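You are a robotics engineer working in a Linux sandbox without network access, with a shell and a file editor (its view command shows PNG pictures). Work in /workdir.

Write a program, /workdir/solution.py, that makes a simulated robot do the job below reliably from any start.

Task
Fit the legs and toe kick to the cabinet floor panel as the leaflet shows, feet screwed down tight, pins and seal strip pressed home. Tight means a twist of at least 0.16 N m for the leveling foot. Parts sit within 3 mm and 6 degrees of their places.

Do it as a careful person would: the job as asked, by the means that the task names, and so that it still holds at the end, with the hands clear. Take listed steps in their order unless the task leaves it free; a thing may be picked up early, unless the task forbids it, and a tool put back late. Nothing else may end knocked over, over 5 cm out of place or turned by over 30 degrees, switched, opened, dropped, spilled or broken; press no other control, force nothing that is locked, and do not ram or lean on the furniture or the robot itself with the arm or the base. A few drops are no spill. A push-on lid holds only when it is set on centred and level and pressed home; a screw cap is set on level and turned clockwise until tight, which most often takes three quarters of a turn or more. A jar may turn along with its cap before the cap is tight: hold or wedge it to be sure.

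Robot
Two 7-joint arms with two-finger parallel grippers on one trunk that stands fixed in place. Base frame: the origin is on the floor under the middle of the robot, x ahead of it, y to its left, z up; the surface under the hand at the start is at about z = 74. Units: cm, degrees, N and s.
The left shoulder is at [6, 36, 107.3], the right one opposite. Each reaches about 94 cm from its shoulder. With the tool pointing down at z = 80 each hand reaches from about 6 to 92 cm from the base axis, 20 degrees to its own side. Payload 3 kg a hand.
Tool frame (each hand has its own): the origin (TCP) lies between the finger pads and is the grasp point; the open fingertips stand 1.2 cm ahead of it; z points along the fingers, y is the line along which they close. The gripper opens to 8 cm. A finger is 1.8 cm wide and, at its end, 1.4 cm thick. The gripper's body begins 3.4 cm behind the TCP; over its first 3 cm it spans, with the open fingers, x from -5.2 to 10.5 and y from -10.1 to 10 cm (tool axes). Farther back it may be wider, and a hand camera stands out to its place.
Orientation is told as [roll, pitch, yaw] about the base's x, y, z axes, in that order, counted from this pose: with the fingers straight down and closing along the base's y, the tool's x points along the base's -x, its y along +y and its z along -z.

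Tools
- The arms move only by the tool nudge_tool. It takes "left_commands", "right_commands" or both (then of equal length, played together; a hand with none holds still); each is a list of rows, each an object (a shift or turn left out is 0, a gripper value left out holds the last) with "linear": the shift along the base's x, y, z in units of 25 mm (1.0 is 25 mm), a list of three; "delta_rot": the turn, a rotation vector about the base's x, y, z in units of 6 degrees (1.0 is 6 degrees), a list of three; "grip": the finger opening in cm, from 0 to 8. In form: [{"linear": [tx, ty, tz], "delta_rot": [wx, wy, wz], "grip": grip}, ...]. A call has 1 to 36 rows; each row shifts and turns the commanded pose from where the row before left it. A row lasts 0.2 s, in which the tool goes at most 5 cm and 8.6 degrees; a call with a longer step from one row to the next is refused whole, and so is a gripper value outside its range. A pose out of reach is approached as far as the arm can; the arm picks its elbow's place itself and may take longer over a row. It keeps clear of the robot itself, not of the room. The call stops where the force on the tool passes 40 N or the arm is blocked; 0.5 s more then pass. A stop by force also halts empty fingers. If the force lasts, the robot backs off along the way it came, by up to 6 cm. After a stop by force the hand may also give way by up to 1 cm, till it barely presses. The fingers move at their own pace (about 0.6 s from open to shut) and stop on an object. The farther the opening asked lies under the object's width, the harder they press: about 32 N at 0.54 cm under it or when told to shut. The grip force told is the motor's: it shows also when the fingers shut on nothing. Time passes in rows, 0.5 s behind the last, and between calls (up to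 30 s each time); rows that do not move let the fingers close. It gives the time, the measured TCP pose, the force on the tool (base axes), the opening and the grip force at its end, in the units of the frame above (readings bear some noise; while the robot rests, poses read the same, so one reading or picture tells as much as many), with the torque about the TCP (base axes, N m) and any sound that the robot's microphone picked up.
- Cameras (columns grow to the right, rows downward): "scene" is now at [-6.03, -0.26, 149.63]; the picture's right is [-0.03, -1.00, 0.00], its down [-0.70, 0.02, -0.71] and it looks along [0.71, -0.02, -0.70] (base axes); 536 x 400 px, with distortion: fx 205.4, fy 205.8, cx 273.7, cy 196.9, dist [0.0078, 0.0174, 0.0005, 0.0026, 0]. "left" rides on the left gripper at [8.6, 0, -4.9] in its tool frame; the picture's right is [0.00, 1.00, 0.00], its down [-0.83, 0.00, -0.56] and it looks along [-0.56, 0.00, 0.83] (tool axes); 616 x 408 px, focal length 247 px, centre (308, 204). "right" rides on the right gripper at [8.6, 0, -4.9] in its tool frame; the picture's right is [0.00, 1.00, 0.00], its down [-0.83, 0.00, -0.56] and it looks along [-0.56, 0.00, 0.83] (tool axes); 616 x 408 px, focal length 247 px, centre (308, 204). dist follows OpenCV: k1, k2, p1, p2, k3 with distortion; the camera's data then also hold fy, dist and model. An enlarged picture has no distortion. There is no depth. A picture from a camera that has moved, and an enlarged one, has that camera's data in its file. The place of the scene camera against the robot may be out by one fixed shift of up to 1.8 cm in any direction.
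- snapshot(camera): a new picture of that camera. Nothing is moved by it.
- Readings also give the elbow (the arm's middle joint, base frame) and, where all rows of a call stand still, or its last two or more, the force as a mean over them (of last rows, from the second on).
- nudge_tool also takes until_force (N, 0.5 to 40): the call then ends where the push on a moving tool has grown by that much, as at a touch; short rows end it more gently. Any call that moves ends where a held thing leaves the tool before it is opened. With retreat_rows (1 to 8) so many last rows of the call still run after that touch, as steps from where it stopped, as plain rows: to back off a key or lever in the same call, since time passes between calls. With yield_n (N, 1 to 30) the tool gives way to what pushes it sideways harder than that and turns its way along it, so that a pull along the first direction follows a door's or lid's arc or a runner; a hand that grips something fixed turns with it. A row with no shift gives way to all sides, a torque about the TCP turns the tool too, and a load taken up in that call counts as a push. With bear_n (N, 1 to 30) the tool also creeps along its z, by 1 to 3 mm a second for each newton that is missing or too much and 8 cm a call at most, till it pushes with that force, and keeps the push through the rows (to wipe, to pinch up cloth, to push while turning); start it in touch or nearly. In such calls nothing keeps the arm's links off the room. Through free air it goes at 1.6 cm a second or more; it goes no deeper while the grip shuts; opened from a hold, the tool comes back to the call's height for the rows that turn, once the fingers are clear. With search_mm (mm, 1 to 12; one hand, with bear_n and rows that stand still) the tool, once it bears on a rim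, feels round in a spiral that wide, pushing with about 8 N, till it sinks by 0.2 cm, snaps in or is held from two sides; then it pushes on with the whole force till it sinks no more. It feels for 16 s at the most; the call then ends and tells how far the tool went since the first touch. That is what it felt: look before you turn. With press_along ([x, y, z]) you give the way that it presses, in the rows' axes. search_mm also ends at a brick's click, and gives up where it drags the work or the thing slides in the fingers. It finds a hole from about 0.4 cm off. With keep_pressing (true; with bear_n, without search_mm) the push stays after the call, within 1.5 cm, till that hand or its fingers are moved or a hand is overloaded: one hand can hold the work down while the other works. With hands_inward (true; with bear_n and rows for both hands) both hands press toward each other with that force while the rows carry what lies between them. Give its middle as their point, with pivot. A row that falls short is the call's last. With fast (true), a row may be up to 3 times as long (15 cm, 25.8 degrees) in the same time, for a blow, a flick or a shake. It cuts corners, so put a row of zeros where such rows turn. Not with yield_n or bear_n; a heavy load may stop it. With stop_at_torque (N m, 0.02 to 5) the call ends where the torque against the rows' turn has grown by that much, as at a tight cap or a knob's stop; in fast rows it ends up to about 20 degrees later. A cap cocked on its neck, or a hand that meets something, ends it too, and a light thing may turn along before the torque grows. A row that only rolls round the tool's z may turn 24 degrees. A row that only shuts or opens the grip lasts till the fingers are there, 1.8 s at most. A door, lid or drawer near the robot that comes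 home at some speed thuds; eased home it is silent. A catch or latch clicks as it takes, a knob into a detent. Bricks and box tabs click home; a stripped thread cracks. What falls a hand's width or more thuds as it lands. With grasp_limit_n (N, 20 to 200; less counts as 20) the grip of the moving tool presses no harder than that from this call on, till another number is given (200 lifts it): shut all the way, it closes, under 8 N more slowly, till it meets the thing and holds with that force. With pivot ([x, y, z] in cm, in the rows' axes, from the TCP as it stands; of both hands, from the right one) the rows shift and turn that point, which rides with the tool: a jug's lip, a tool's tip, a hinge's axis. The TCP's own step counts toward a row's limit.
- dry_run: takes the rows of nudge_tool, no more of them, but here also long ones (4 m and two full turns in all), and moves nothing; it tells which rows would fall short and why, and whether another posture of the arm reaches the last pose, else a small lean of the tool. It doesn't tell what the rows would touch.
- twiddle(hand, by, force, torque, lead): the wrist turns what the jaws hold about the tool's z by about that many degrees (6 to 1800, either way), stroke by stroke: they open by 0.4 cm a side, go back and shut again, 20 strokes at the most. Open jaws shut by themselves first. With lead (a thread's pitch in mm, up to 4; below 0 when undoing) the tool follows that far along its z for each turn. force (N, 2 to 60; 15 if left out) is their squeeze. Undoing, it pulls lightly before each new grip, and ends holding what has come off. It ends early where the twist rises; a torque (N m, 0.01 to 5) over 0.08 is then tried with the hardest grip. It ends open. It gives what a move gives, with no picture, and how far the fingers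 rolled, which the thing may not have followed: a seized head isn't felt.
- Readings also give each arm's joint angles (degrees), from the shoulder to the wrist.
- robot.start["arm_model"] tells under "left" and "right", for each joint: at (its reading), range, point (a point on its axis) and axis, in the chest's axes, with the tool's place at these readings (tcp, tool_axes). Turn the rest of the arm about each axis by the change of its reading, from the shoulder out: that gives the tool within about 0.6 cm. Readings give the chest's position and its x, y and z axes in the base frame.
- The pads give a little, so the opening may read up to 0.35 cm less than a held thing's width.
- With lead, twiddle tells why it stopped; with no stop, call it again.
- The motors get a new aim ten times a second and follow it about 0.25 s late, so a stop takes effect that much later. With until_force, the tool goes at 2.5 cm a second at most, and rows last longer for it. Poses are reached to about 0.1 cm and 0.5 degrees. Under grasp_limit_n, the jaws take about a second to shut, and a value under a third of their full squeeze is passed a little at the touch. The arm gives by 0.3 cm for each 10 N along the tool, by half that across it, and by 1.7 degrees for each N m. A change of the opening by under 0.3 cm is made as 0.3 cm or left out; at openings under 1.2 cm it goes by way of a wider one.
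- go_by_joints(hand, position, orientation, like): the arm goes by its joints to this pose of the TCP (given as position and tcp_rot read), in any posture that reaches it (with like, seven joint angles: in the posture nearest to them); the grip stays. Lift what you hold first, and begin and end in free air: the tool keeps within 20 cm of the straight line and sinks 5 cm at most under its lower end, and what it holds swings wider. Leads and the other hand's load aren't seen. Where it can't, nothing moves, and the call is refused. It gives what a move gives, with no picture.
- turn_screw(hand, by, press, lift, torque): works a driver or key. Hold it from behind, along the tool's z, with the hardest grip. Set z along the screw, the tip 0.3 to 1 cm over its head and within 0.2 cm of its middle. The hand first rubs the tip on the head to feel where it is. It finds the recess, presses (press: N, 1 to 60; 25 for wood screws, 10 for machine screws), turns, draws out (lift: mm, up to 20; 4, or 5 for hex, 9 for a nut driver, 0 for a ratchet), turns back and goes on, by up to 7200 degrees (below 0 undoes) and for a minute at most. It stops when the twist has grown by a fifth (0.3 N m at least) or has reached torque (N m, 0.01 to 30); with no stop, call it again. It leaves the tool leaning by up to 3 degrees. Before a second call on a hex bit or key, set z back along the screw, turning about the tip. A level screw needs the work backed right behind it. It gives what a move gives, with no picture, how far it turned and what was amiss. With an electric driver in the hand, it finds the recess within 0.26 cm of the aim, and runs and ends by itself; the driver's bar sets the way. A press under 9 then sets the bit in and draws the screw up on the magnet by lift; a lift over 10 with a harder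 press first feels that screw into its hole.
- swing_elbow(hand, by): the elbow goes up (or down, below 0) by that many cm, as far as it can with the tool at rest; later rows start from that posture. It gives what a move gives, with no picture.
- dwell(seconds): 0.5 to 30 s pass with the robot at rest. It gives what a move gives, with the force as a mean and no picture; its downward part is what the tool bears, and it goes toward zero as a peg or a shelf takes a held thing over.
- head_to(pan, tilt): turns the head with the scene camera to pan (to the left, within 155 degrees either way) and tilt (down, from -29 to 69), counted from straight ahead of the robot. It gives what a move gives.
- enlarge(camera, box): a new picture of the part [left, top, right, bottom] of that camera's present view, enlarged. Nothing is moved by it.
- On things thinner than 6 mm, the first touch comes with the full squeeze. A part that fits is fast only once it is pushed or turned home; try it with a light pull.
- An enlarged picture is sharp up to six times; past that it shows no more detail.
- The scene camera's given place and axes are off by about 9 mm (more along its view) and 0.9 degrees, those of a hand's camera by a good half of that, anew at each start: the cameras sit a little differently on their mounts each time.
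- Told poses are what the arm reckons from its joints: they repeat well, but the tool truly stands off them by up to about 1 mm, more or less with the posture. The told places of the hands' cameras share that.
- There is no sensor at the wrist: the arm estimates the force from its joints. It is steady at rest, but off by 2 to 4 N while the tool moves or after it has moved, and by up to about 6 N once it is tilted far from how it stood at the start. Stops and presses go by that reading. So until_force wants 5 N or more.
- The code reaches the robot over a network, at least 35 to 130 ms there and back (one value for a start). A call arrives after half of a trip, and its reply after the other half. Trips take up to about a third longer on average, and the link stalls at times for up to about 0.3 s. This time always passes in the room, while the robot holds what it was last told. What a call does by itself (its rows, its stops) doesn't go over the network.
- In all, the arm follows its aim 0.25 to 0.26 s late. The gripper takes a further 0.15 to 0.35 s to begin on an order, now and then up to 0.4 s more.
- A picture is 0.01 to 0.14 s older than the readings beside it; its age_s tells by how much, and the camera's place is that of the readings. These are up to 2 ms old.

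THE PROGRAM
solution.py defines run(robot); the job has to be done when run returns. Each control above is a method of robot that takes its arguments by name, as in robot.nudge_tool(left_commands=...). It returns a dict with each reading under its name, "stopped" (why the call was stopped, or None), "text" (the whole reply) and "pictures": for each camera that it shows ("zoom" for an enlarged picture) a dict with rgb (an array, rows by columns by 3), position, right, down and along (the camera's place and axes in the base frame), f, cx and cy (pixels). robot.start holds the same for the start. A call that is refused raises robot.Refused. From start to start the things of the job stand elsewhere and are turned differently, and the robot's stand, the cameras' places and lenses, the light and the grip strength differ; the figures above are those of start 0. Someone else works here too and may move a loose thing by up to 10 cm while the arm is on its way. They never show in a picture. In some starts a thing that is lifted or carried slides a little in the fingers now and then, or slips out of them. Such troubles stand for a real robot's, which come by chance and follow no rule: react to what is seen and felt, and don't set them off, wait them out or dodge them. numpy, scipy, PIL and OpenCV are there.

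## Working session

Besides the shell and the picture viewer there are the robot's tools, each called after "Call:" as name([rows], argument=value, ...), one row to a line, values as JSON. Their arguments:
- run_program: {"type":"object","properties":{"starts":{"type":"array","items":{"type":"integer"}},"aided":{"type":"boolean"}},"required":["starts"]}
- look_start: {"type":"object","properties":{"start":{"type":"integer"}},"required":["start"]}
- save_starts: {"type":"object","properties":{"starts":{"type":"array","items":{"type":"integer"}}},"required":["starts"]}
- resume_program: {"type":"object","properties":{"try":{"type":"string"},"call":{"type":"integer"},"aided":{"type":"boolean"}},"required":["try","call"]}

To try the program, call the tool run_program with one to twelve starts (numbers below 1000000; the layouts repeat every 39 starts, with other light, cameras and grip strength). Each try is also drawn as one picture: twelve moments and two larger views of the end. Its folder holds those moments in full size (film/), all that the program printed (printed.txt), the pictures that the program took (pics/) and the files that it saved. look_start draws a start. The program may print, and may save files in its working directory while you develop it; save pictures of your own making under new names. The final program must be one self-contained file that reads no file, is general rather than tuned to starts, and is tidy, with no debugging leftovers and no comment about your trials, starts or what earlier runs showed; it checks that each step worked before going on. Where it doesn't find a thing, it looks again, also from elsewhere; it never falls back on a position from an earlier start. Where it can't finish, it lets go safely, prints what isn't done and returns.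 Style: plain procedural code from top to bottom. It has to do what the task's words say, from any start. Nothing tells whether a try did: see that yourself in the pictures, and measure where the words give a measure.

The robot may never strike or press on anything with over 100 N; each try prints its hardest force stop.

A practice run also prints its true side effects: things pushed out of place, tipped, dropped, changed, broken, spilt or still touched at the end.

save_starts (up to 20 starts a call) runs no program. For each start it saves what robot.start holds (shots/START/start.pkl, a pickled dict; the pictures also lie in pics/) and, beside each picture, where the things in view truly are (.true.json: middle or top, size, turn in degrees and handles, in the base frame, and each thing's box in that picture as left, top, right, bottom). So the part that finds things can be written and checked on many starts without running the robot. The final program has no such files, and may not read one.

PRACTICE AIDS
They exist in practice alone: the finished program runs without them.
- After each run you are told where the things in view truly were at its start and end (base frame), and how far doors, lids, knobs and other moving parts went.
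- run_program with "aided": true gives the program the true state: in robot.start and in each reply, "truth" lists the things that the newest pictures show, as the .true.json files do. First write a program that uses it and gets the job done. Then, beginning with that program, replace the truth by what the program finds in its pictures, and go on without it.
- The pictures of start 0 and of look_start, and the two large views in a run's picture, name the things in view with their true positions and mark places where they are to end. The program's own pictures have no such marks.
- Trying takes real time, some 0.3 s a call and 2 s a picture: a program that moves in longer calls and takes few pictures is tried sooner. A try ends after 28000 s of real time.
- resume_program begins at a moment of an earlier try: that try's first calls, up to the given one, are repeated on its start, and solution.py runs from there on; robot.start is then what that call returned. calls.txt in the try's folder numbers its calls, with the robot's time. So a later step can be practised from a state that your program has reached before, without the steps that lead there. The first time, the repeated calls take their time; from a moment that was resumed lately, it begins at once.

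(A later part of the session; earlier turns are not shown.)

Call:
run_program(starts=[170,171,172,174,176,177,178,179,180,181])

```text
start 170: the program ran to its end; ended at 1268 s after 411 calls; force stops 0; side effects: none; picture: runs/025_start170/film.png
truly, at the start (base frame, cm): cabinet floor panel middle [75.6, 0.0, 74.9], turned -86.0 degrees; leg socket middle [60.0, 39.9, 77.1], turned -97.0 degrees; cabinet leg middle [90.9, 39.8, 77.6], turned -81.0 degrees; leg socket middle [58.6, 28.5, 77.1], turned -97.0 degrees; cabinet leg middle [81.3, 37.3, 77.6], turned -100.0 degrees; leg socket middle [68.0, 38.9, 77.1], turned -97.0 degrees; cabinet leg middle [81.7, 29.1, 77.6], turned -76.0 degrees; leg socket middle [66.5, 27.5, 77.1], turned -97.0 degrees; cabinet leg middle [85.3, 22.2, 77.6], turned -101.0 degrees; toe kick clip middle [78.2, -36.3, 75.7], turned -91.0 degrees; toe kick clip middle [90.9, -39.4, 75.7], turned -120.0 degrees; toe kick board middle [72.0, -22.6, 78.7], turned 1.0 degrees; leveling foot middle [61.2, -34.0, 76.3], turned -89.0 degrees; leveling foot middle [61.3, -42.2, 76.3], turned -89.0 degrees; locking pin middle [73.8, 29.3, 76.3], turned -97.0 degrees; leveling foot middle [69.6, -33.8, 76.3], turned -89.0 degrees
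truly, at the end (base frame, cm): cabinet floor panel middle [62.3, -0.1, 74.9], turned -90.0 degrees; leg socket middle [52.9, -10.2, 76.3], turned 89.0 degrees; cabinet leg middle [52.7, 11.0, 79.9], turned -93.0 degrees; leg socket middle [52.7, 9.9, 76.3], turned -91.0 degrees; cabinet leg middle [52.9, -11.4, 79.9], turned 178.0 degrees; leg socket middle [69.9, -10.1, 76.3], turned 89.0 degrees; cabinet leg middle [69.8, -11.2, 79.9], turned -91.0 degrees; leg socket middle [69.7, 10.0, 76.3], turned -90.0 degrees; cabinet leg middle [69.7, 11.2, 79.9], turned -92.0 degrees; toe kick clip middle [70.3, 11.2, 79.7], turned -90.0 degrees; toe kick clip middle [70.4, -11.2, 79.7], turned -90.0 degrees; toe kick board middle [73.6, -0.1, 79.9], turned -90.0 degrees; locking pin middle [69.9, -7.6, 76.1], turned -141.0 degrees; leveling foot middle [69.7, 11.2, 83.2], turned 141.0 degrees; locking pin middle [69.7, 7.6, 76.0], turned -173.0 degrees; leveling foot middle [69.8, -11.2, 83.2], turned 118.0 degrees
Done.

start 171: the program ran to its end; ended at 1240 s after 409 calls; force stops 0; side effects: none; picture: runs/025_start171/film.png
truly, at the start (base frame, cm): cabinet floor panel middle [76.5, 1.3, 74.9], turned -90.0 degrees; leg socket middle [61.0, 38.6, 77.1], turned -99.0 degrees; cabinet leg middle [89.6, 37.7, 77.6], turned -128.0 degrees; leg socket middle [59.1, 27.3, 77.1], turned -99.0 degrees; cabinet leg middle [91.3, 28.3, 77.6], turned -107.0 degrees; leg socket middle [68.9, 37.4, 77.1], turned -99.0 degrees; cabinet leg middle [84.0, 30.2, 77.6], turned -115.0 degrees; leg socket middle [67.0, 26.0, 77.1], turned -99.0 degrees; cabinet leg middle [84.3, 23.6, 77.6], turned -103.0 degrees; toe kick clip middle [89.1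, -34.9, 75.7], turned -90.0 degrees; toe kick clip middle [80.5, -42.5, 75.7], turned -76.0 degrees; toe kick board middle [73.6, -22.8, 78.7], turned 0.0 degrees; locking pin middle [76.2, 38.3, 76.3], turned -99.0 degrees; leveling foot middle [58.7, -35.9, 76.3], turned -85.0 degrees; locking pin middle [75.3, 32.9, 76.3], turned -99.0 degrees; leveling foot middle [59.4, -44.1, 76.3], turned -85.0 degrees
truly, at the end (base frame, cm): cabinet floor panel middle [62.5, 0.2, 74.9], turned -90.0 degrees; leg socket middle [53.0, -9.8, 76.3], turned 88.0 degrees; cabinet leg middle [53.1, 11.5, 79.9], turned 177.0 degrees; leg socket middle [53.1, 10.3, 76.3], turned -91.0 degrees; cabinet leg middle [53.0, -11.0, 79.9], turned 177.0 degrees; leg socket middle [70.0, -9.8, 76.3], turned 89.0 degrees; cabinet leg middle [70.0, 11.4, 79.9], turned -92.0 degrees; leg socket middle [70.0, 10.3, 76.3], turned -90.0 degrees; cabinet leg middle [70.0, -11.0, 79.9], turned -91.0 degrees; toe kick clip middle [70.7, -11.0, 79.7], turned -90.0 degrees; toe kick clip middle [70.7, 11.5, 79.7], turned -90.0 degrees; toe kick board middle [73.9, 0.3, 79.9], turned -90.0 degrees; locking pin middle [70.0, -7.4, 76.0], turned -141.0 degrees; leveling foot middle [70.0, 11.4, 83.2], turned -91.0 degrees; locking pin middle [70.0, 7.8, 76.0], turned -127.0 degrees; leveling foot middle [70.0, -11.0, 83.2], turned 126.0 degrees
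Done.

start 172: the program ran to its end; ended at 1459 s after 479 calls; force stops 0; side effects: none; picture: runs/025_start172/film.png
truly, at the start (base frame, cm): cabinet floor panel middle [70.2, -2.4, 74.9], turned -89.0 degrees; leg socket middle [58.5, 33.8, 77.1], turned -75.0 degrees; cabinet leg middle [92.7, 28.7, 77.6], turned -58.0 degrees; leg socket middle [61.4, 22.7, 77.1], turned -75.0 degrees; cabinet leg middle [85.7, 32.8, 77.6], turned -83.0 degrees; leg socket middle [66.2, 35.9, 77.1], turned -75.0 degrees; cabinet leg middle [84.6, 26.8, 77.6], turned -98.0 degrees; leg socket middle [69.2, 24.8, 77.1], turned -75.0 degrees; cabinet leg middle [85.5, 19.5, 77.6], turned -103.0 degrees; toe kick clip middle [77.8, -33.5, 75.7], turned -84.0 degrees; toe kick clip middle [86.7, -38.6, 75.7], turned -108.0 degrees; toe kick board middle [72.7, -22.1, 78.7], turned 0.0 degrees; locking pin middle [72.4, 39.8, 76.3], turned -75.0 degrees; leveling foot middle [58.7, -35.1, 76.3], turned -84.0 degrees; locking pin middle [73.8, 34.5, 76.3], turned -75.0 degrees; leveling foot middle [59.5, -43.2, 76.3], turned -84.0 degrees
truly, at the end (base frame, cm): cabinet floor panel middle [62.4, 0.1, 74.9], turned -89.0 degrees; leg socket middle [53.0, -10.1, 76.3], turned 89.0 degrees; cabinet leg middle [52.8, 11.2, 79.9], turned -91.0 degrees; leg socket middle [52.7, 10.0, 76.3], turned -91.0 degrees; cabinet leg middle [53.0, -11.2, 79.9], turned -93.0 degrees; leg socket middle [70.0, -9.8, 76.3], turned 90.0 degrees; cabinet leg middle [69.7, 11.4, 79.9], turned -90.0 degrees; leg socket middle [69.7, 10.3, 76.3], turned -89.0 degrees; cabinet leg middle [70.0, -11.0, 79.9], turned -92.0 degrees; toe kick clip middle [70.5, 11.5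, 79.7], turned -89.0 degrees; toe kick clip middle [70.7, -11.0, 79.7], turned -89.0 degrees; toe kick board middle [73.8, 0.3, 79.9], turned -89.0 degrees; locking pin middle [70.0, -7.4, 76.0], turned 61.0 degrees; leveling foot middle [69.7, 11.4, 83.2], turned -140.0 degrees; locking pin middle [69.8, 7.8, 76.0], turned -124.0 degrees; leveling foot middle [70.0, -11.0, 83.2], turned 136.0 degrees
the pin slipped out of the fingers
the pin slipped out of the fingers
the leg slipped out of the fingers
Done.

start 174: the program ran to its end; ended at 1252 s after 407 calls; force stops 0; side effects: none; picture: runs/025_start174/film.png
truly, at the start (base frame, cm): cabinet floor panel middle [72.9, -1.9, 74.9], turned -89.0 degrees; leg socket middle [61.2, 38.6, 77.1], turned -104.0 degrees; cabinet leg middle [85.2, 41.7, 77.6], turned -99.0 degrees; leg socket middle [58.4, 27.5, 77.1], turned -104.0 degrees; cabinet leg middle [84.4, 33.2, 77.6], turned -78.0 degrees; leg socket middle [69.0, 36.6, 77.1], turned -104.0 degrees; cabinet leg middle [85.6, 26.9, 77.6], turned -96.0 degrees; leg socket middle [66.1, 25.5, 77.1], turned -104.0 degrees; cabinet leg middle [84.3, 19.8, 77.6], turned -83.0 degrees; toe kick clip middle [79.9, -35.4, 75.7], turned -110.0 degrees; toe kick clip middle [82.2, -43.2, 75.7], turned -81.0 degrees; toe kick board middle [73.2, -22.4, 78.7], turned -2.0 degrees; locking pin middle [76.3, 37.0, 76.3], turned -104.0 degrees; leveling foot middle [60.3, -35.6, 76.3], turned -81.0 degrees; locking pin middle [74.9, 31.6, 76.3], turned -104.0 degrees; leveling foot middle [61.6, -43.7, 76.3], turned -81.0 degrees
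truly, at the end (base frame, cm): cabinet floor panel middle [62.2, 0.1, 74.9], turned -89.0 degrees; leg socket middle [52.8, -10.1, 76.3], turned 89.0 degrees; cabinet leg middle [52.7, 11.1, 79.9], turned -92.0 degrees; leg socket middle [52.6, 10.0, 76.3], turned -91.0 degrees; cabinet leg middle [52.8, -11.2, 79.9], turned -91.0 degrees; leg socket middle [69.8, -9.9, 76.3], turned 89.0 degrees; cabinet leg middle [69.6, 11.3, 79.9], turned -91.0 degrees; leg socket middle [69.6, 10.2, 76.3], turned -91.0 degrees; cabinet leg middle [69.8, -11.1, 79.9], turned -91.0 degrees; toe kick clip middle [70.3, 11.3, 79.7], turned -90.0 degrees; toe kick clip middle [70.5, -11.0, 79.7], turned -90.0 degrees; toe kick board middle [73.6, 0.1, 79.9], turned -90.0 degrees; locking pin middle [69.8, -7.5, 76.0], turned -179.0 degrees; leveling foot middle [69.6, 11.3, 83.2], turned -106.0 degrees; locking pin middle [69.6, 7.7, 76.0], turned -166.0 degrees; leveling foot middle [69.8, -11.1, 83.2], turned 127.0 degrees
Done.

start 176: the program ran to its end; ended at 1325 s after 425 calls; force stops 0; side effects: none; picture: runs/025_start176/film.png
truly, at the start (base frame, cm): cabinet floor panel middle [71.8, -0.1, 74.9], turned -100.0 degrees; leg socket middle [60.9, 36.6, 77.1], turned -90.0 degrees; cabinet leg middle [94.2, 35.8, 77.6], turned -124.0 degrees; leg socket middle [60.9, 25.1, 77.1], turned -90.0 degrees; cabinet leg middle [82.9, 39.0, 77.6], turned -93.0 degrees; leg socket middle [68.9, 36.6, 77.1], turned -90.0 degrees; cabinet leg middle [84.2, 28.0, 77.6], turned -88.0 degrees; leg socket middle [68.9, 25.1, 77.1], turned -90.0 degrees; cabinet leg middle [85.8, 21.2, 77.6], turned -78.0 degrees; toe kick clip middle [79.3, -33.3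, 75.7], turned -110.0 degrees; toe kick clip middle [88.8, -39.4, 75.7], turned -58.0 degrees; toe kick board middle [72.7, -22.1, 78.7], turned 0.0 degrees; locking pin middle [75.9, 38.7, 76.3], turned -90.0 degrees; leveling foot middle [62.0, -35.6, 76.3], turned -85.0 degrees; locking pin middle [75.9, 33.2, 76.3], turned -90.0 degrees; leveling foot middle [62.7, -43.8, 76.3], turned -85.0 degrees
truly, at the end (base frame, cm): cabinet floor panel middle [62.4, -0.2, 74.9], turned -91.0 degrees; leg socket middle [52.8, -10.2, 76.3], turned 88.0 degrees; cabinet leg middle [53.0, 11.1, 79.9], turned -94.0 degrees; leg socket middle [53.0, 9.9, 76.3], turned -92.0 degrees; cabinet leg middle [52.7, -11.3, 79.9], turned 176.0 degrees; leg socket middle [69.8, -10.3, 76.3], turned 88.0 degrees; cabinet leg middle [70.0, 10.9, 79.9], turned -93.0 degrees; leg socket middle [70.0, 9.8, 76.3], turned -92.0 degrees; cabinet leg middle [69.7, -11.5, 79.9], turned -94.0 degrees; toe kick clip middle [70.8, 11.0, 79.7], turned -91.0 degrees; toe kick clip middle [70.4, -11.5, 79.7], turned -91.0 degrees; toe kick board middle [73.8, -0.3, 79.9], turned -91.0 degrees; locking pin middle [69.8, -7.9, 76.0], turned -164.0 degrees; leveling foot middle [70.0, 10.9, 83.2], turned -113.0 degrees; locking pin middle [69.9, 7.3, 76.0], turned -178.0 degrees; leveling foot middle [69.7, -11.5, 83.2], turned -114.0 degrees
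Done.

start 177: the program ran to its end; ended at 1325 s after 422 calls; force stops 0; side effects: none; picture: runs/025_start177/film.png
truly, at the start (base frame, cm): cabinet floor panel middle [71.0, -1.5, 74.9], turned -91.0 degrees; leg socket middle [58.6, 36.2, 77.1], turned -91.0 degrees; cabinet leg middle [89.9, 41.0, 77.6], turned -81.0 degrees; leg socket middle [58.4, 24.7, 77.1], turned -91.0 degrees; cabinet leg middle [84.0, 33.8, 77.6], turned -94.0 degrees; leg socket middle [66.6, 36.0, 77.1], turned -91.0 degrees; cabinet leg middle [88.9, 26.9, 77.6], turned -113.0 degrees; leg socket middle [66.4, 24.5, 77.1], turned -91.0 degrees; cabinet leg middle [90.1, 20.4, 77.6], turned -61.0 degrees; toe kick clip middle [78.3, -34.6, 75.7], turned -83.0 degrees; toe kick clip middle [90.7, -40.6, 75.7], turned -127.0 degrees; toe kick board middle [73.5, -22.3, 78.7], turned -3.0 degrees; locking pin middle [73.6, 38.0, 76.3], turned -91.0 degrees; leveling foot middle [59.7, -35.1, 76.3], turned -93.0 degrees; locking pin middle [73.5, 32.5, 76.3], turned -91.0 degrees; leveling foot middle [59.3, -43.3, 76.3], turned -93.0 degrees
truly, at the end (base frame, cm): cabinet floor panel middle [62.5, 0.0, 74.9], turned -89.0 degrees; leg socket middle [53.1, -10.2, 76.3], turned 89.0 degrees; cabinet leg middle [52.9, 11.1, 79.9], turned -92.0 degrees; leg socket middle [52.9, 9.9, 76.3], turned -91.0 degrees; cabinet leg middle [70.1, -11.1, 79.9], turned -92.0 degrees; leg socket middle [70.1, -10.0, 76.3], turned 89.0 degrees; cabinet leg middle [53.1, -11.3, 79.9], turned 177.0 degrees; leg socket middle [69.9, 10.1, 76.3], turned -91.0 degrees; cabinet leg middle [69.9, 11.3, 79.9], turned -93.0 degrees; toe kick clip middle [70.5,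 11.3, 79.7], turned -90.0 degrees; toe kick clip middle [70.7, -11.1, 79.7], turned -90.0 degrees; toe kick board middle [73.8, 0.2, 79.9], turned -90.0 degrees; locking pin middle [70.1, -7.5, 76.0], turned -134.0 degrees; leveling foot middle [69.9, 11.3, 83.2], turned -169.0 degrees; locking pin middle [69.9, 7.7, 76.0], turned -133.0 degrees; leveling foot middle [70.1, -11.1, 83.2], turned 120.0 degrees
the seal is not where it was
Done.

start 178: the program ran to its end; ended at 1328 s after 424 calls; force stops 0; side effects: none; picture: runs/025_start178/film.png
truly, at the start (base frame, cm): cabinet floor panel middle [72.9, 0.0, 74.9], turned -88.0 degrees; leg socket middle [57.8, 39.6, 77.1], turned -92.0 degrees; cabinet leg middle [83.0, 40.3, 77.6], turned -82.0 degrees; leg socket middle [57.4, 28.1, 77.1], turned -92.0 degrees; cabinet leg middle [92.3, 26.4, 77.6], turned -81.0 degrees; leg socket middle [65.8, 39.3, 77.1], turned -92.0 degrees; cabinet leg middle [83.6, 27.5, 77.6], turned -122.0 degrees; leg socket middle [65.4, 27.8, 77.1], turned -92.0 degrees; cabinet leg middle [83.8, 19.1, 77.6], turned -85.0 degrees; toe kick clip middle [82.8, -34.7, 75.7], turned -81.0 degrees; toe kick clip middle [85.7, -42.1, 75.7], turned -94.0 degrees; toe kick board middle [70.7, -22.0, 78.7], turned -2.0 degrees; locking pin middle [72.9, 41.2, 76.3], turned -92.0 degrees; leveling foot middle [62.0, -34.2, 76.3], turned -99.0 degrees; locking pin middle [72.7, 35.7, 76.3], turned -92.0 degrees; leveling foot middle [60.7, -42.3, 76.3], turned -99.0 degrees
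truly, at the end (base frame, cm): cabinet floor panel middle [62.4, 0.1, 74.9], turned -89.0 degrees; leg socket middle [53.0, -10.1, 76.3], turned 89.0 degrees; cabinet leg middle [53.0, -11.2, 79.9], turned -92.0 degrees; leg socket middle [52.8, 10.0, 76.3], turned -91.0 degrees; cabinet leg middle [52.8, 11.2, 79.9], turned -92.0 degrees; leg socket middle [70.0, -9.9, 76.3], turned 89.0 degrees; cabinet leg middle [69.7, 11.3, 79.9], turned -180.0 degrees; leg socket middle [69.8, 10.2, 76.3], turned -90.0 degrees; cabinet leg middle [70.0, -11.0, 79.9], turned -93.0 degrees; toe kick clip middle [70.4, 11.4, 79.7], turned -89.0 degrees; toe kick clip middle [70.7, -11.0, 79.7], turned -89.0 degrees; toe kick board middle [73.8, 0.2, 79.9], turned -89.0 degrees; locking pin middle [70.0, -7.4, 76.0], turned -136.0 degrees; leveling foot middle [69.7, 11.3, 83.2], turned -122.0 degrees; locking pin middle [69.8, 7.8, 76.0], turned -138.0 degrees; leveling foot middle [70.0, -11.0, 83.2], turned 108.0 degrees
the seal slipped out of the fingers
Done.

start 179: the program ran to its end; ended at 1322 s after 426 calls; force stops 0; side effects: none; picture: runs/025_start179/film.png
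truly, at the start (base frame, cm): cabinet floor panel middle [72.6, -0.3, 74.9], turned -96.0 degrees; leg socket middle [61.3, 39.3, 77.1], turned -85.0 degrees; cabinet leg middle [93.9, 34.8, 77.6], turned -110.0 degrees; leg socket middle [62.3, 27.9, 77.1], turned -85.0 degrees; cabinet leg middle [88.4, 36.5, 77.6], turned -90.0 degrees; leg socket middle [69.2, 40.1, 77.1], turned -85.0 degrees; cabinet leg middle [89.8, 21.6, 77.6], turned -59.0 degrees; leg socket middle [70.3, 28.6, 77.1], turned -85.0 degrees; cabinet leg middle [84.1, 21.2, 77.6], turned -94.0 degrees; toe kick clip middle [75.8, -34.6, 75.7], turned -88.0 degrees; toe kick clip middle [92.0, -42.5, 75.7], turned -60.0 degrees; toe kick board middle [71.9, -22.2, 78.7], turned -2.0 degrees; locking pin middle [76.0, 42.9, 76.3], turned -85.0 degrees; leveling foot middle [58.3, -35.3, 76.3], turned -86.0 degrees; locking pin middle [76.5, 37.4, 76.3], turned -85.0 degrees; leveling foot middle [58.9, -43.5, 76.3], turned -86.0 degrees
truly, at the end (base frame, cm): cabinet floor panel middle [62.3, 0.3, 74.9], turned -89.0 degrees; leg socket middle [53.0, -9.9, 76.3], turned 90.0 degrees; cabinet leg middle [52.7, 11.3, 79.9], turned -92.0 degrees; leg socket middle [52.7, 10.2, 76.3], turned -90.0 degrees; cabinet leg middle [53.0, -11.1, 79.9], turned 178.0 degrees; leg socket middle [70.0, -9.7, 76.3], turned 90.0 degrees; cabinet leg middle [69.7, 11.6, 79.9], turned -91.0 degrees; leg socket middle [69.7, 10.4, 76.3], turned -90.0 degrees; cabinet leg middle [69.9, -10.8, 79.9], turned -90.0 degrees; toe kick clip middle [70.4, 11.6, 79.7], turned -90.0 degrees; toe kick clip middle [70.6, -10.8, 79.7], turned -90.0 degrees; toe kick board middle [73.7, 0.3, 79.9], turned -90.0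 degrees; locking pin middle [69.9, -7.2, 76.0], turned -129.0 degrees; leveling foot middle [69.7, 11.6, 83.2], turned -84.0 degrees; locking pin middle [69.7, 8.0, 76.0], turned -115.0 degrees; leveling foot middle [69.9, -10.8, 83.2], turned 127.0 degrees
Done.

start 180: the program ran to its end; ended at 1334 s after 437 calls; force stops 0; side effects: none; picture: runs/025_start180/film.png
truly, at the start (base frame, cm): cabinet floor panel middle [71.6, -0.2, 74.9], turned -92.0 degrees; leg socket middle [60.4, 38.5, 77.1], turned -96.0 degrees; cabinet leg middle [84.5, 39.0, 77.6], turned -76.0 degrees; leg socket middle [59.2, 27.0, 77.1], turned -96.0 degrees; cabinet leg middle [89.7, 29.7, 77.6], turned -91.0 degrees; leg socket middle [68.4, 37.6, 77.1], turned -96.0 degrees; cabinet leg middle [89.5, 24.0, 77.6], turned -84.0 degrees; leg socket middle [67.2, 26.2, 77.1], turned -96.0 degrees; cabinet leg middle [82.4, 26.7, 77.6], turned -79.0 degrees; toe kick clip middle [83.0, -34.4, 75.7], turned -112.0 degrees; toe kick clip middle [84.5, -44.0, 75.7], turned -94.0 degrees; toe kick board middle [74.0, -22.2, 78.7], turned 4.0 degrees; locking pin middle [75.6, 39.1, 76.3], turned -96.0 degrees; leveling foot middle [58.4, -35.1, 76.3], turned -82.0 degrees; locking pin middle [75.0, 33.6, 76.3], turned -96.0 degrees; leveling foot middle [59.5, -43.2, 76.3], turned -82.0 degrees
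truly, at the end (base frame, cm): cabinet floor panel middle [62.2, -0.3, 74.9], turned -90.0 degrees; leg socket middle [52.7, -10.3, 76.3], turned 88.0 degrees; cabinet leg middle [69.8, 10.9, 79.9], turned -94.0 degrees; leg socket middle [52.8, 9.8, 76.3], turned -92.0 degrees; cabinet leg middle [52.8, 10.9, 79.9], turned -93.0 degrees; leg socket middle [69.7, -10.4, 76.3], turned 89.0 degrees; cabinet leg middle [52.7, -11.5, 79.9], turned -94.0 degrees; leg socket middle [69.8, 9.7, 76.3], turned -92.0 degrees; cabinet leg middle [69.7, -11.5, 79.9], turned -93.0 degrees; toe kick clip middle [70.4, 10.9, 79.7], turned -90.0 degrees; toe kick clip middle [70.3, -11.5, 79.7], turned -90.0 degrees; toe kick board middle [73.6, -0.4, 79.9], turned -90.0 degrees; locking pin middle [69.7, -7.9, 76.0], turned -125.0 degrees; leveling foot middle [69.8, 10.9, 83.2], turned 69.0 degrees; locking pin middle [69.7, 7.3, 76.0], turned -170.0 degrees; leveling foot middle [69.7, -11.5, 83.2], turned 130.0 degrees
the leg slipped out of the fingers
Done.

start 181: the program ran to its end; ended at 1311 s after 418 calls; force stops 0; side effects: none; picture: runs/025_start181/film.png
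truly, at the start (base frame, cm): cabinet floor panel middle [68.4, 0.7, 74.9], turned -92.0 degrees; leg socket middle [62.0, 36.6, 77.1], turned -87.0 degrees; cabinet leg middle [90.8, 30.2, 77.6], turned -98.0 degrees; leg socket middle [62.7, 25.2, 77.1], turned -87.0 degrees; cabinet leg middle [93.2, 22.7, 77.6], turned -94.0 degrees; leg socket middle [70.0, 37.1, 77.1], turned -87.0 degrees; cabinet leg middle [85.6, 26.5, 77.6], turned -94.0 degrees; leg socket middle [70.7, 25.6, 77.1], turned -87.0 degrees; cabinet leg middle [86.5, 20.1, 77.6], turned -112.0 degrees; toe kick clip middle [82.6, -31.7, 75.7], turned -91.0 degrees; toe kick clip middle [82.5, -41.7, 75.7], turned -84.0 degrees; toe kick board middle [73.8, -20.1, 78.7], turned -1.0 degrees; locking pin middle [76.9, 39.7, 76.3], turned -87.0 degrees; leveling foot middle [61.8, -34.7, 76.3], turned -97.0 degrees; locking pin middle [77.2, 34.2, 76.3], turned -87.0 degrees; leveling foot middle [60.7, -42.8, 76.3], turned -97.0 degrees
truly, at the end (base frame, cm): cabinet floor panel middle [62.3, 0.3, 74.9], turned -89.0 degrees; leg socket middle [52.9, -9.9, 76.3], turned 89.0 degrees; cabinet leg middle [52.9, -11.1, 79.9], turned 178.0 degrees; leg socket middle [52.6, 10.1, 76.3], turned -90.0 degrees; cabinet leg middle [52.6, 11.3, 79.9], turned -92.0 degrees; leg socket middle [69.9, -9.7, 76.3], turned 90.0 degrees; cabinet leg middle [69.6, 11.6, 79.9], turned -91.0 degrees; leg socket middle [69.6, 10.4, 76.3], turned -90.0 degrees; cabinet leg middle [69.9, -10.8, 79.9], turned 178.0 degrees; toe kick clip middle [70.3, 11.6, 79.7], turned -89.0 degrees; toe kick clip middle [70.6, -10.8, 79.7], turned -89.0 degrees; toe kick board middle [73.7, 0.5, 79.9], turned -89.0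 degrees; locking pin middle [69.9, -7.2, 76.0], turned -116.0 degrees; leveling foot middle [69.6, 11.6, 83.2], turned 176.0 degrees; locking pin middle [69.6, 8.0, 76.1], turned -117.0 degrees; leveling foot middle [69.9, -10.8, 83.2], turned 113.0 degrees
the seal is not where it was
Done.
```

View /workdir/runs/025_start178/film.png

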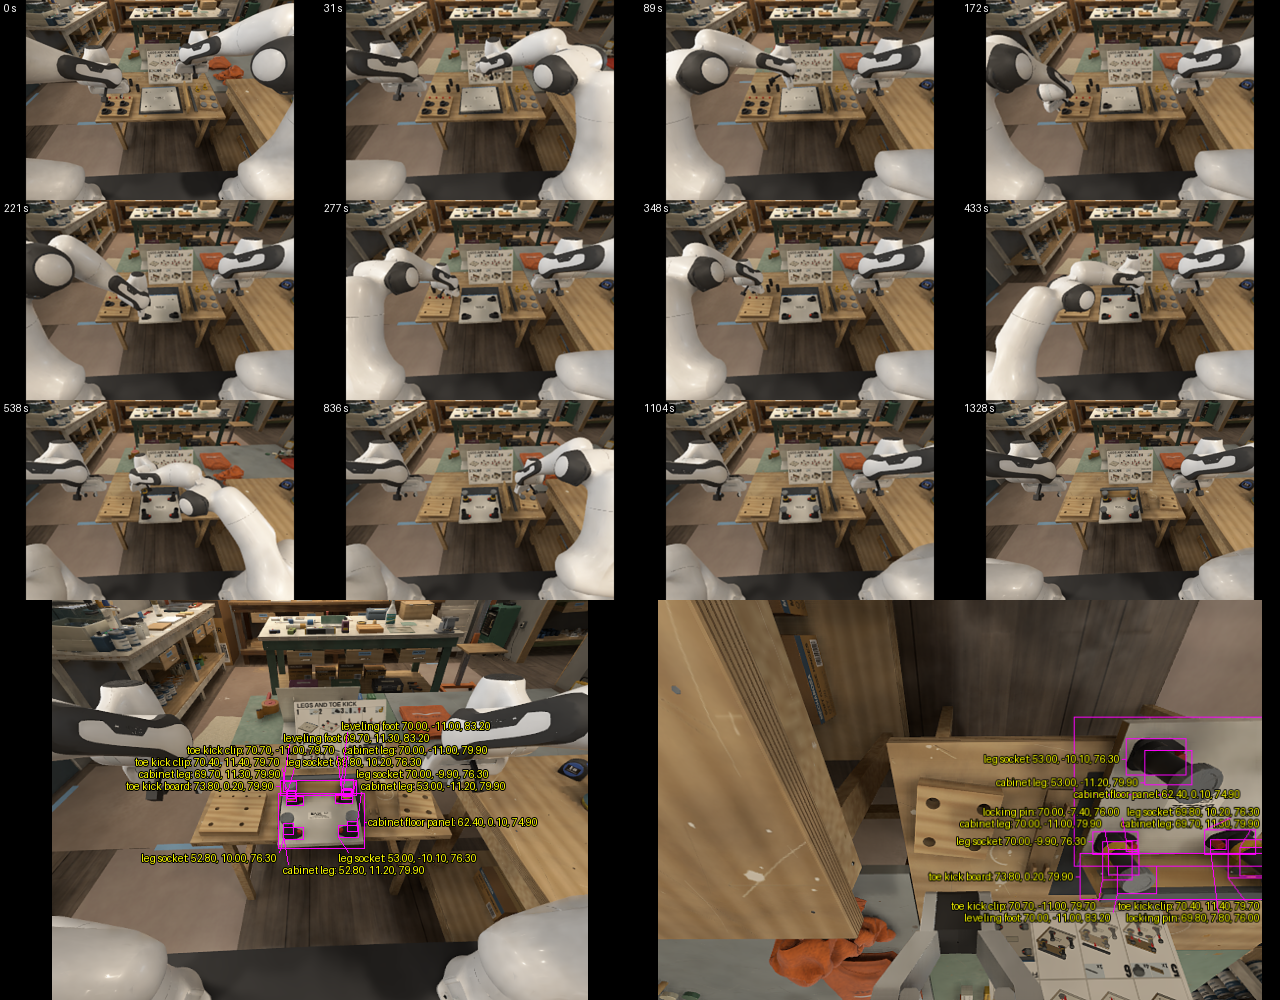

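```bash
cd /workdir; for r in runs/025_*; do echo $r $(grep -h "pressed" $r/log.txt | tail -3 | awk '{print $4,$5}' | tr '\n' '|') snaps $(grep -c "snap" $r/log.txt) tight $(grep twiddle -c $r/calls.txt) $(grep -h "in place seal" $r/log.txt | tail -1 | cut -c1-90); done; ls runs/025_start178/film; du -sh runs; df -h /workdir | tail -1
```

```text
runs/025_start170 24 0.056|24 0.066|24 0.028| snaps 5 tight 8 [410 1257] in place seal None [ 0.06 0.01 -0.07] yaw -179.7 lean 0.6 score 0.666 None
runs/025_start171 24 0.049|24 0.079|24 0.154| snaps 5 tight 8 [408 1228] in place seal None [ 0.02 -0. -0. ] yaw -179.9 lean 0.5 score 0.745 None
runs/025_start172 24 0.144|24 0.104|24 0.073| snaps 5 tight 8 [478 1448] in place seal None [ 0.04 -0. 0. ] yaw -180.0 lean 0.4 score 0.794 None
runs/025_start174 24 0.087|24 0.107|24 0.063| snaps 5 tight 8 [406 1241] in place seal None [ 0.05 -0.02 -0.02] yaw -179.8 lean 0.5 score 0.745 None
runs/025_start176 38 0.11|38 0.1|38 0.089| snaps 5 tight 8 [424 1313] in place seal None [ 0.01 0. -0. ] yaw 180.0 lean 0.5 score 0.727 None
runs/025_start177 24 0.158|24 0.168|24 0.186| snaps 5 tight 8 [421 1314] in place seal None [ 0.05 0.03 -0.03] yaw -179.8 lean 0.4 score 0.717 None
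runs/025_start178 24 0.048|24 0.068|24 0.019| snaps 5 tight 8 [423 1317] in place seal None [ 0.07 0.01 -0.04] yaw 0.3 lean 0.6 score 0.741 None
runs/025_start179 38 0.098|38 0.088|38 0.092| snaps 5 tight 8 [425 1311] in place seal None [ 0.07 -0.05 -0.07] yaw -179.8 lean 0.4 score 0.809 None
runs/025_start180 24 0.099|24 0.099|24 0.032| snaps 5 tight 8 [436 1323] in place seal None [ 0.06 -0. -0.05] yaw -179.6 lean 0.7 score 0.747 None
runs/025_start181 24 0.086|24 0.066|24 0.047| snaps 5 tight 8 [417 1300] in place seal None [ 0.03 0.01 -0.04] yaw -179.8 lean 0.4 score 0.713 None
00_0s.png
01_31s.png
02_89s.png
03_172s.png
04_221s.png
05_277s.png
06_348s.png
07_433s.png
08_538s.png
09_836s.png
10_1104s.png
11_1328s.png
6.5G	runs
/dev/vda        252G  8.0G   74G  10% /
```

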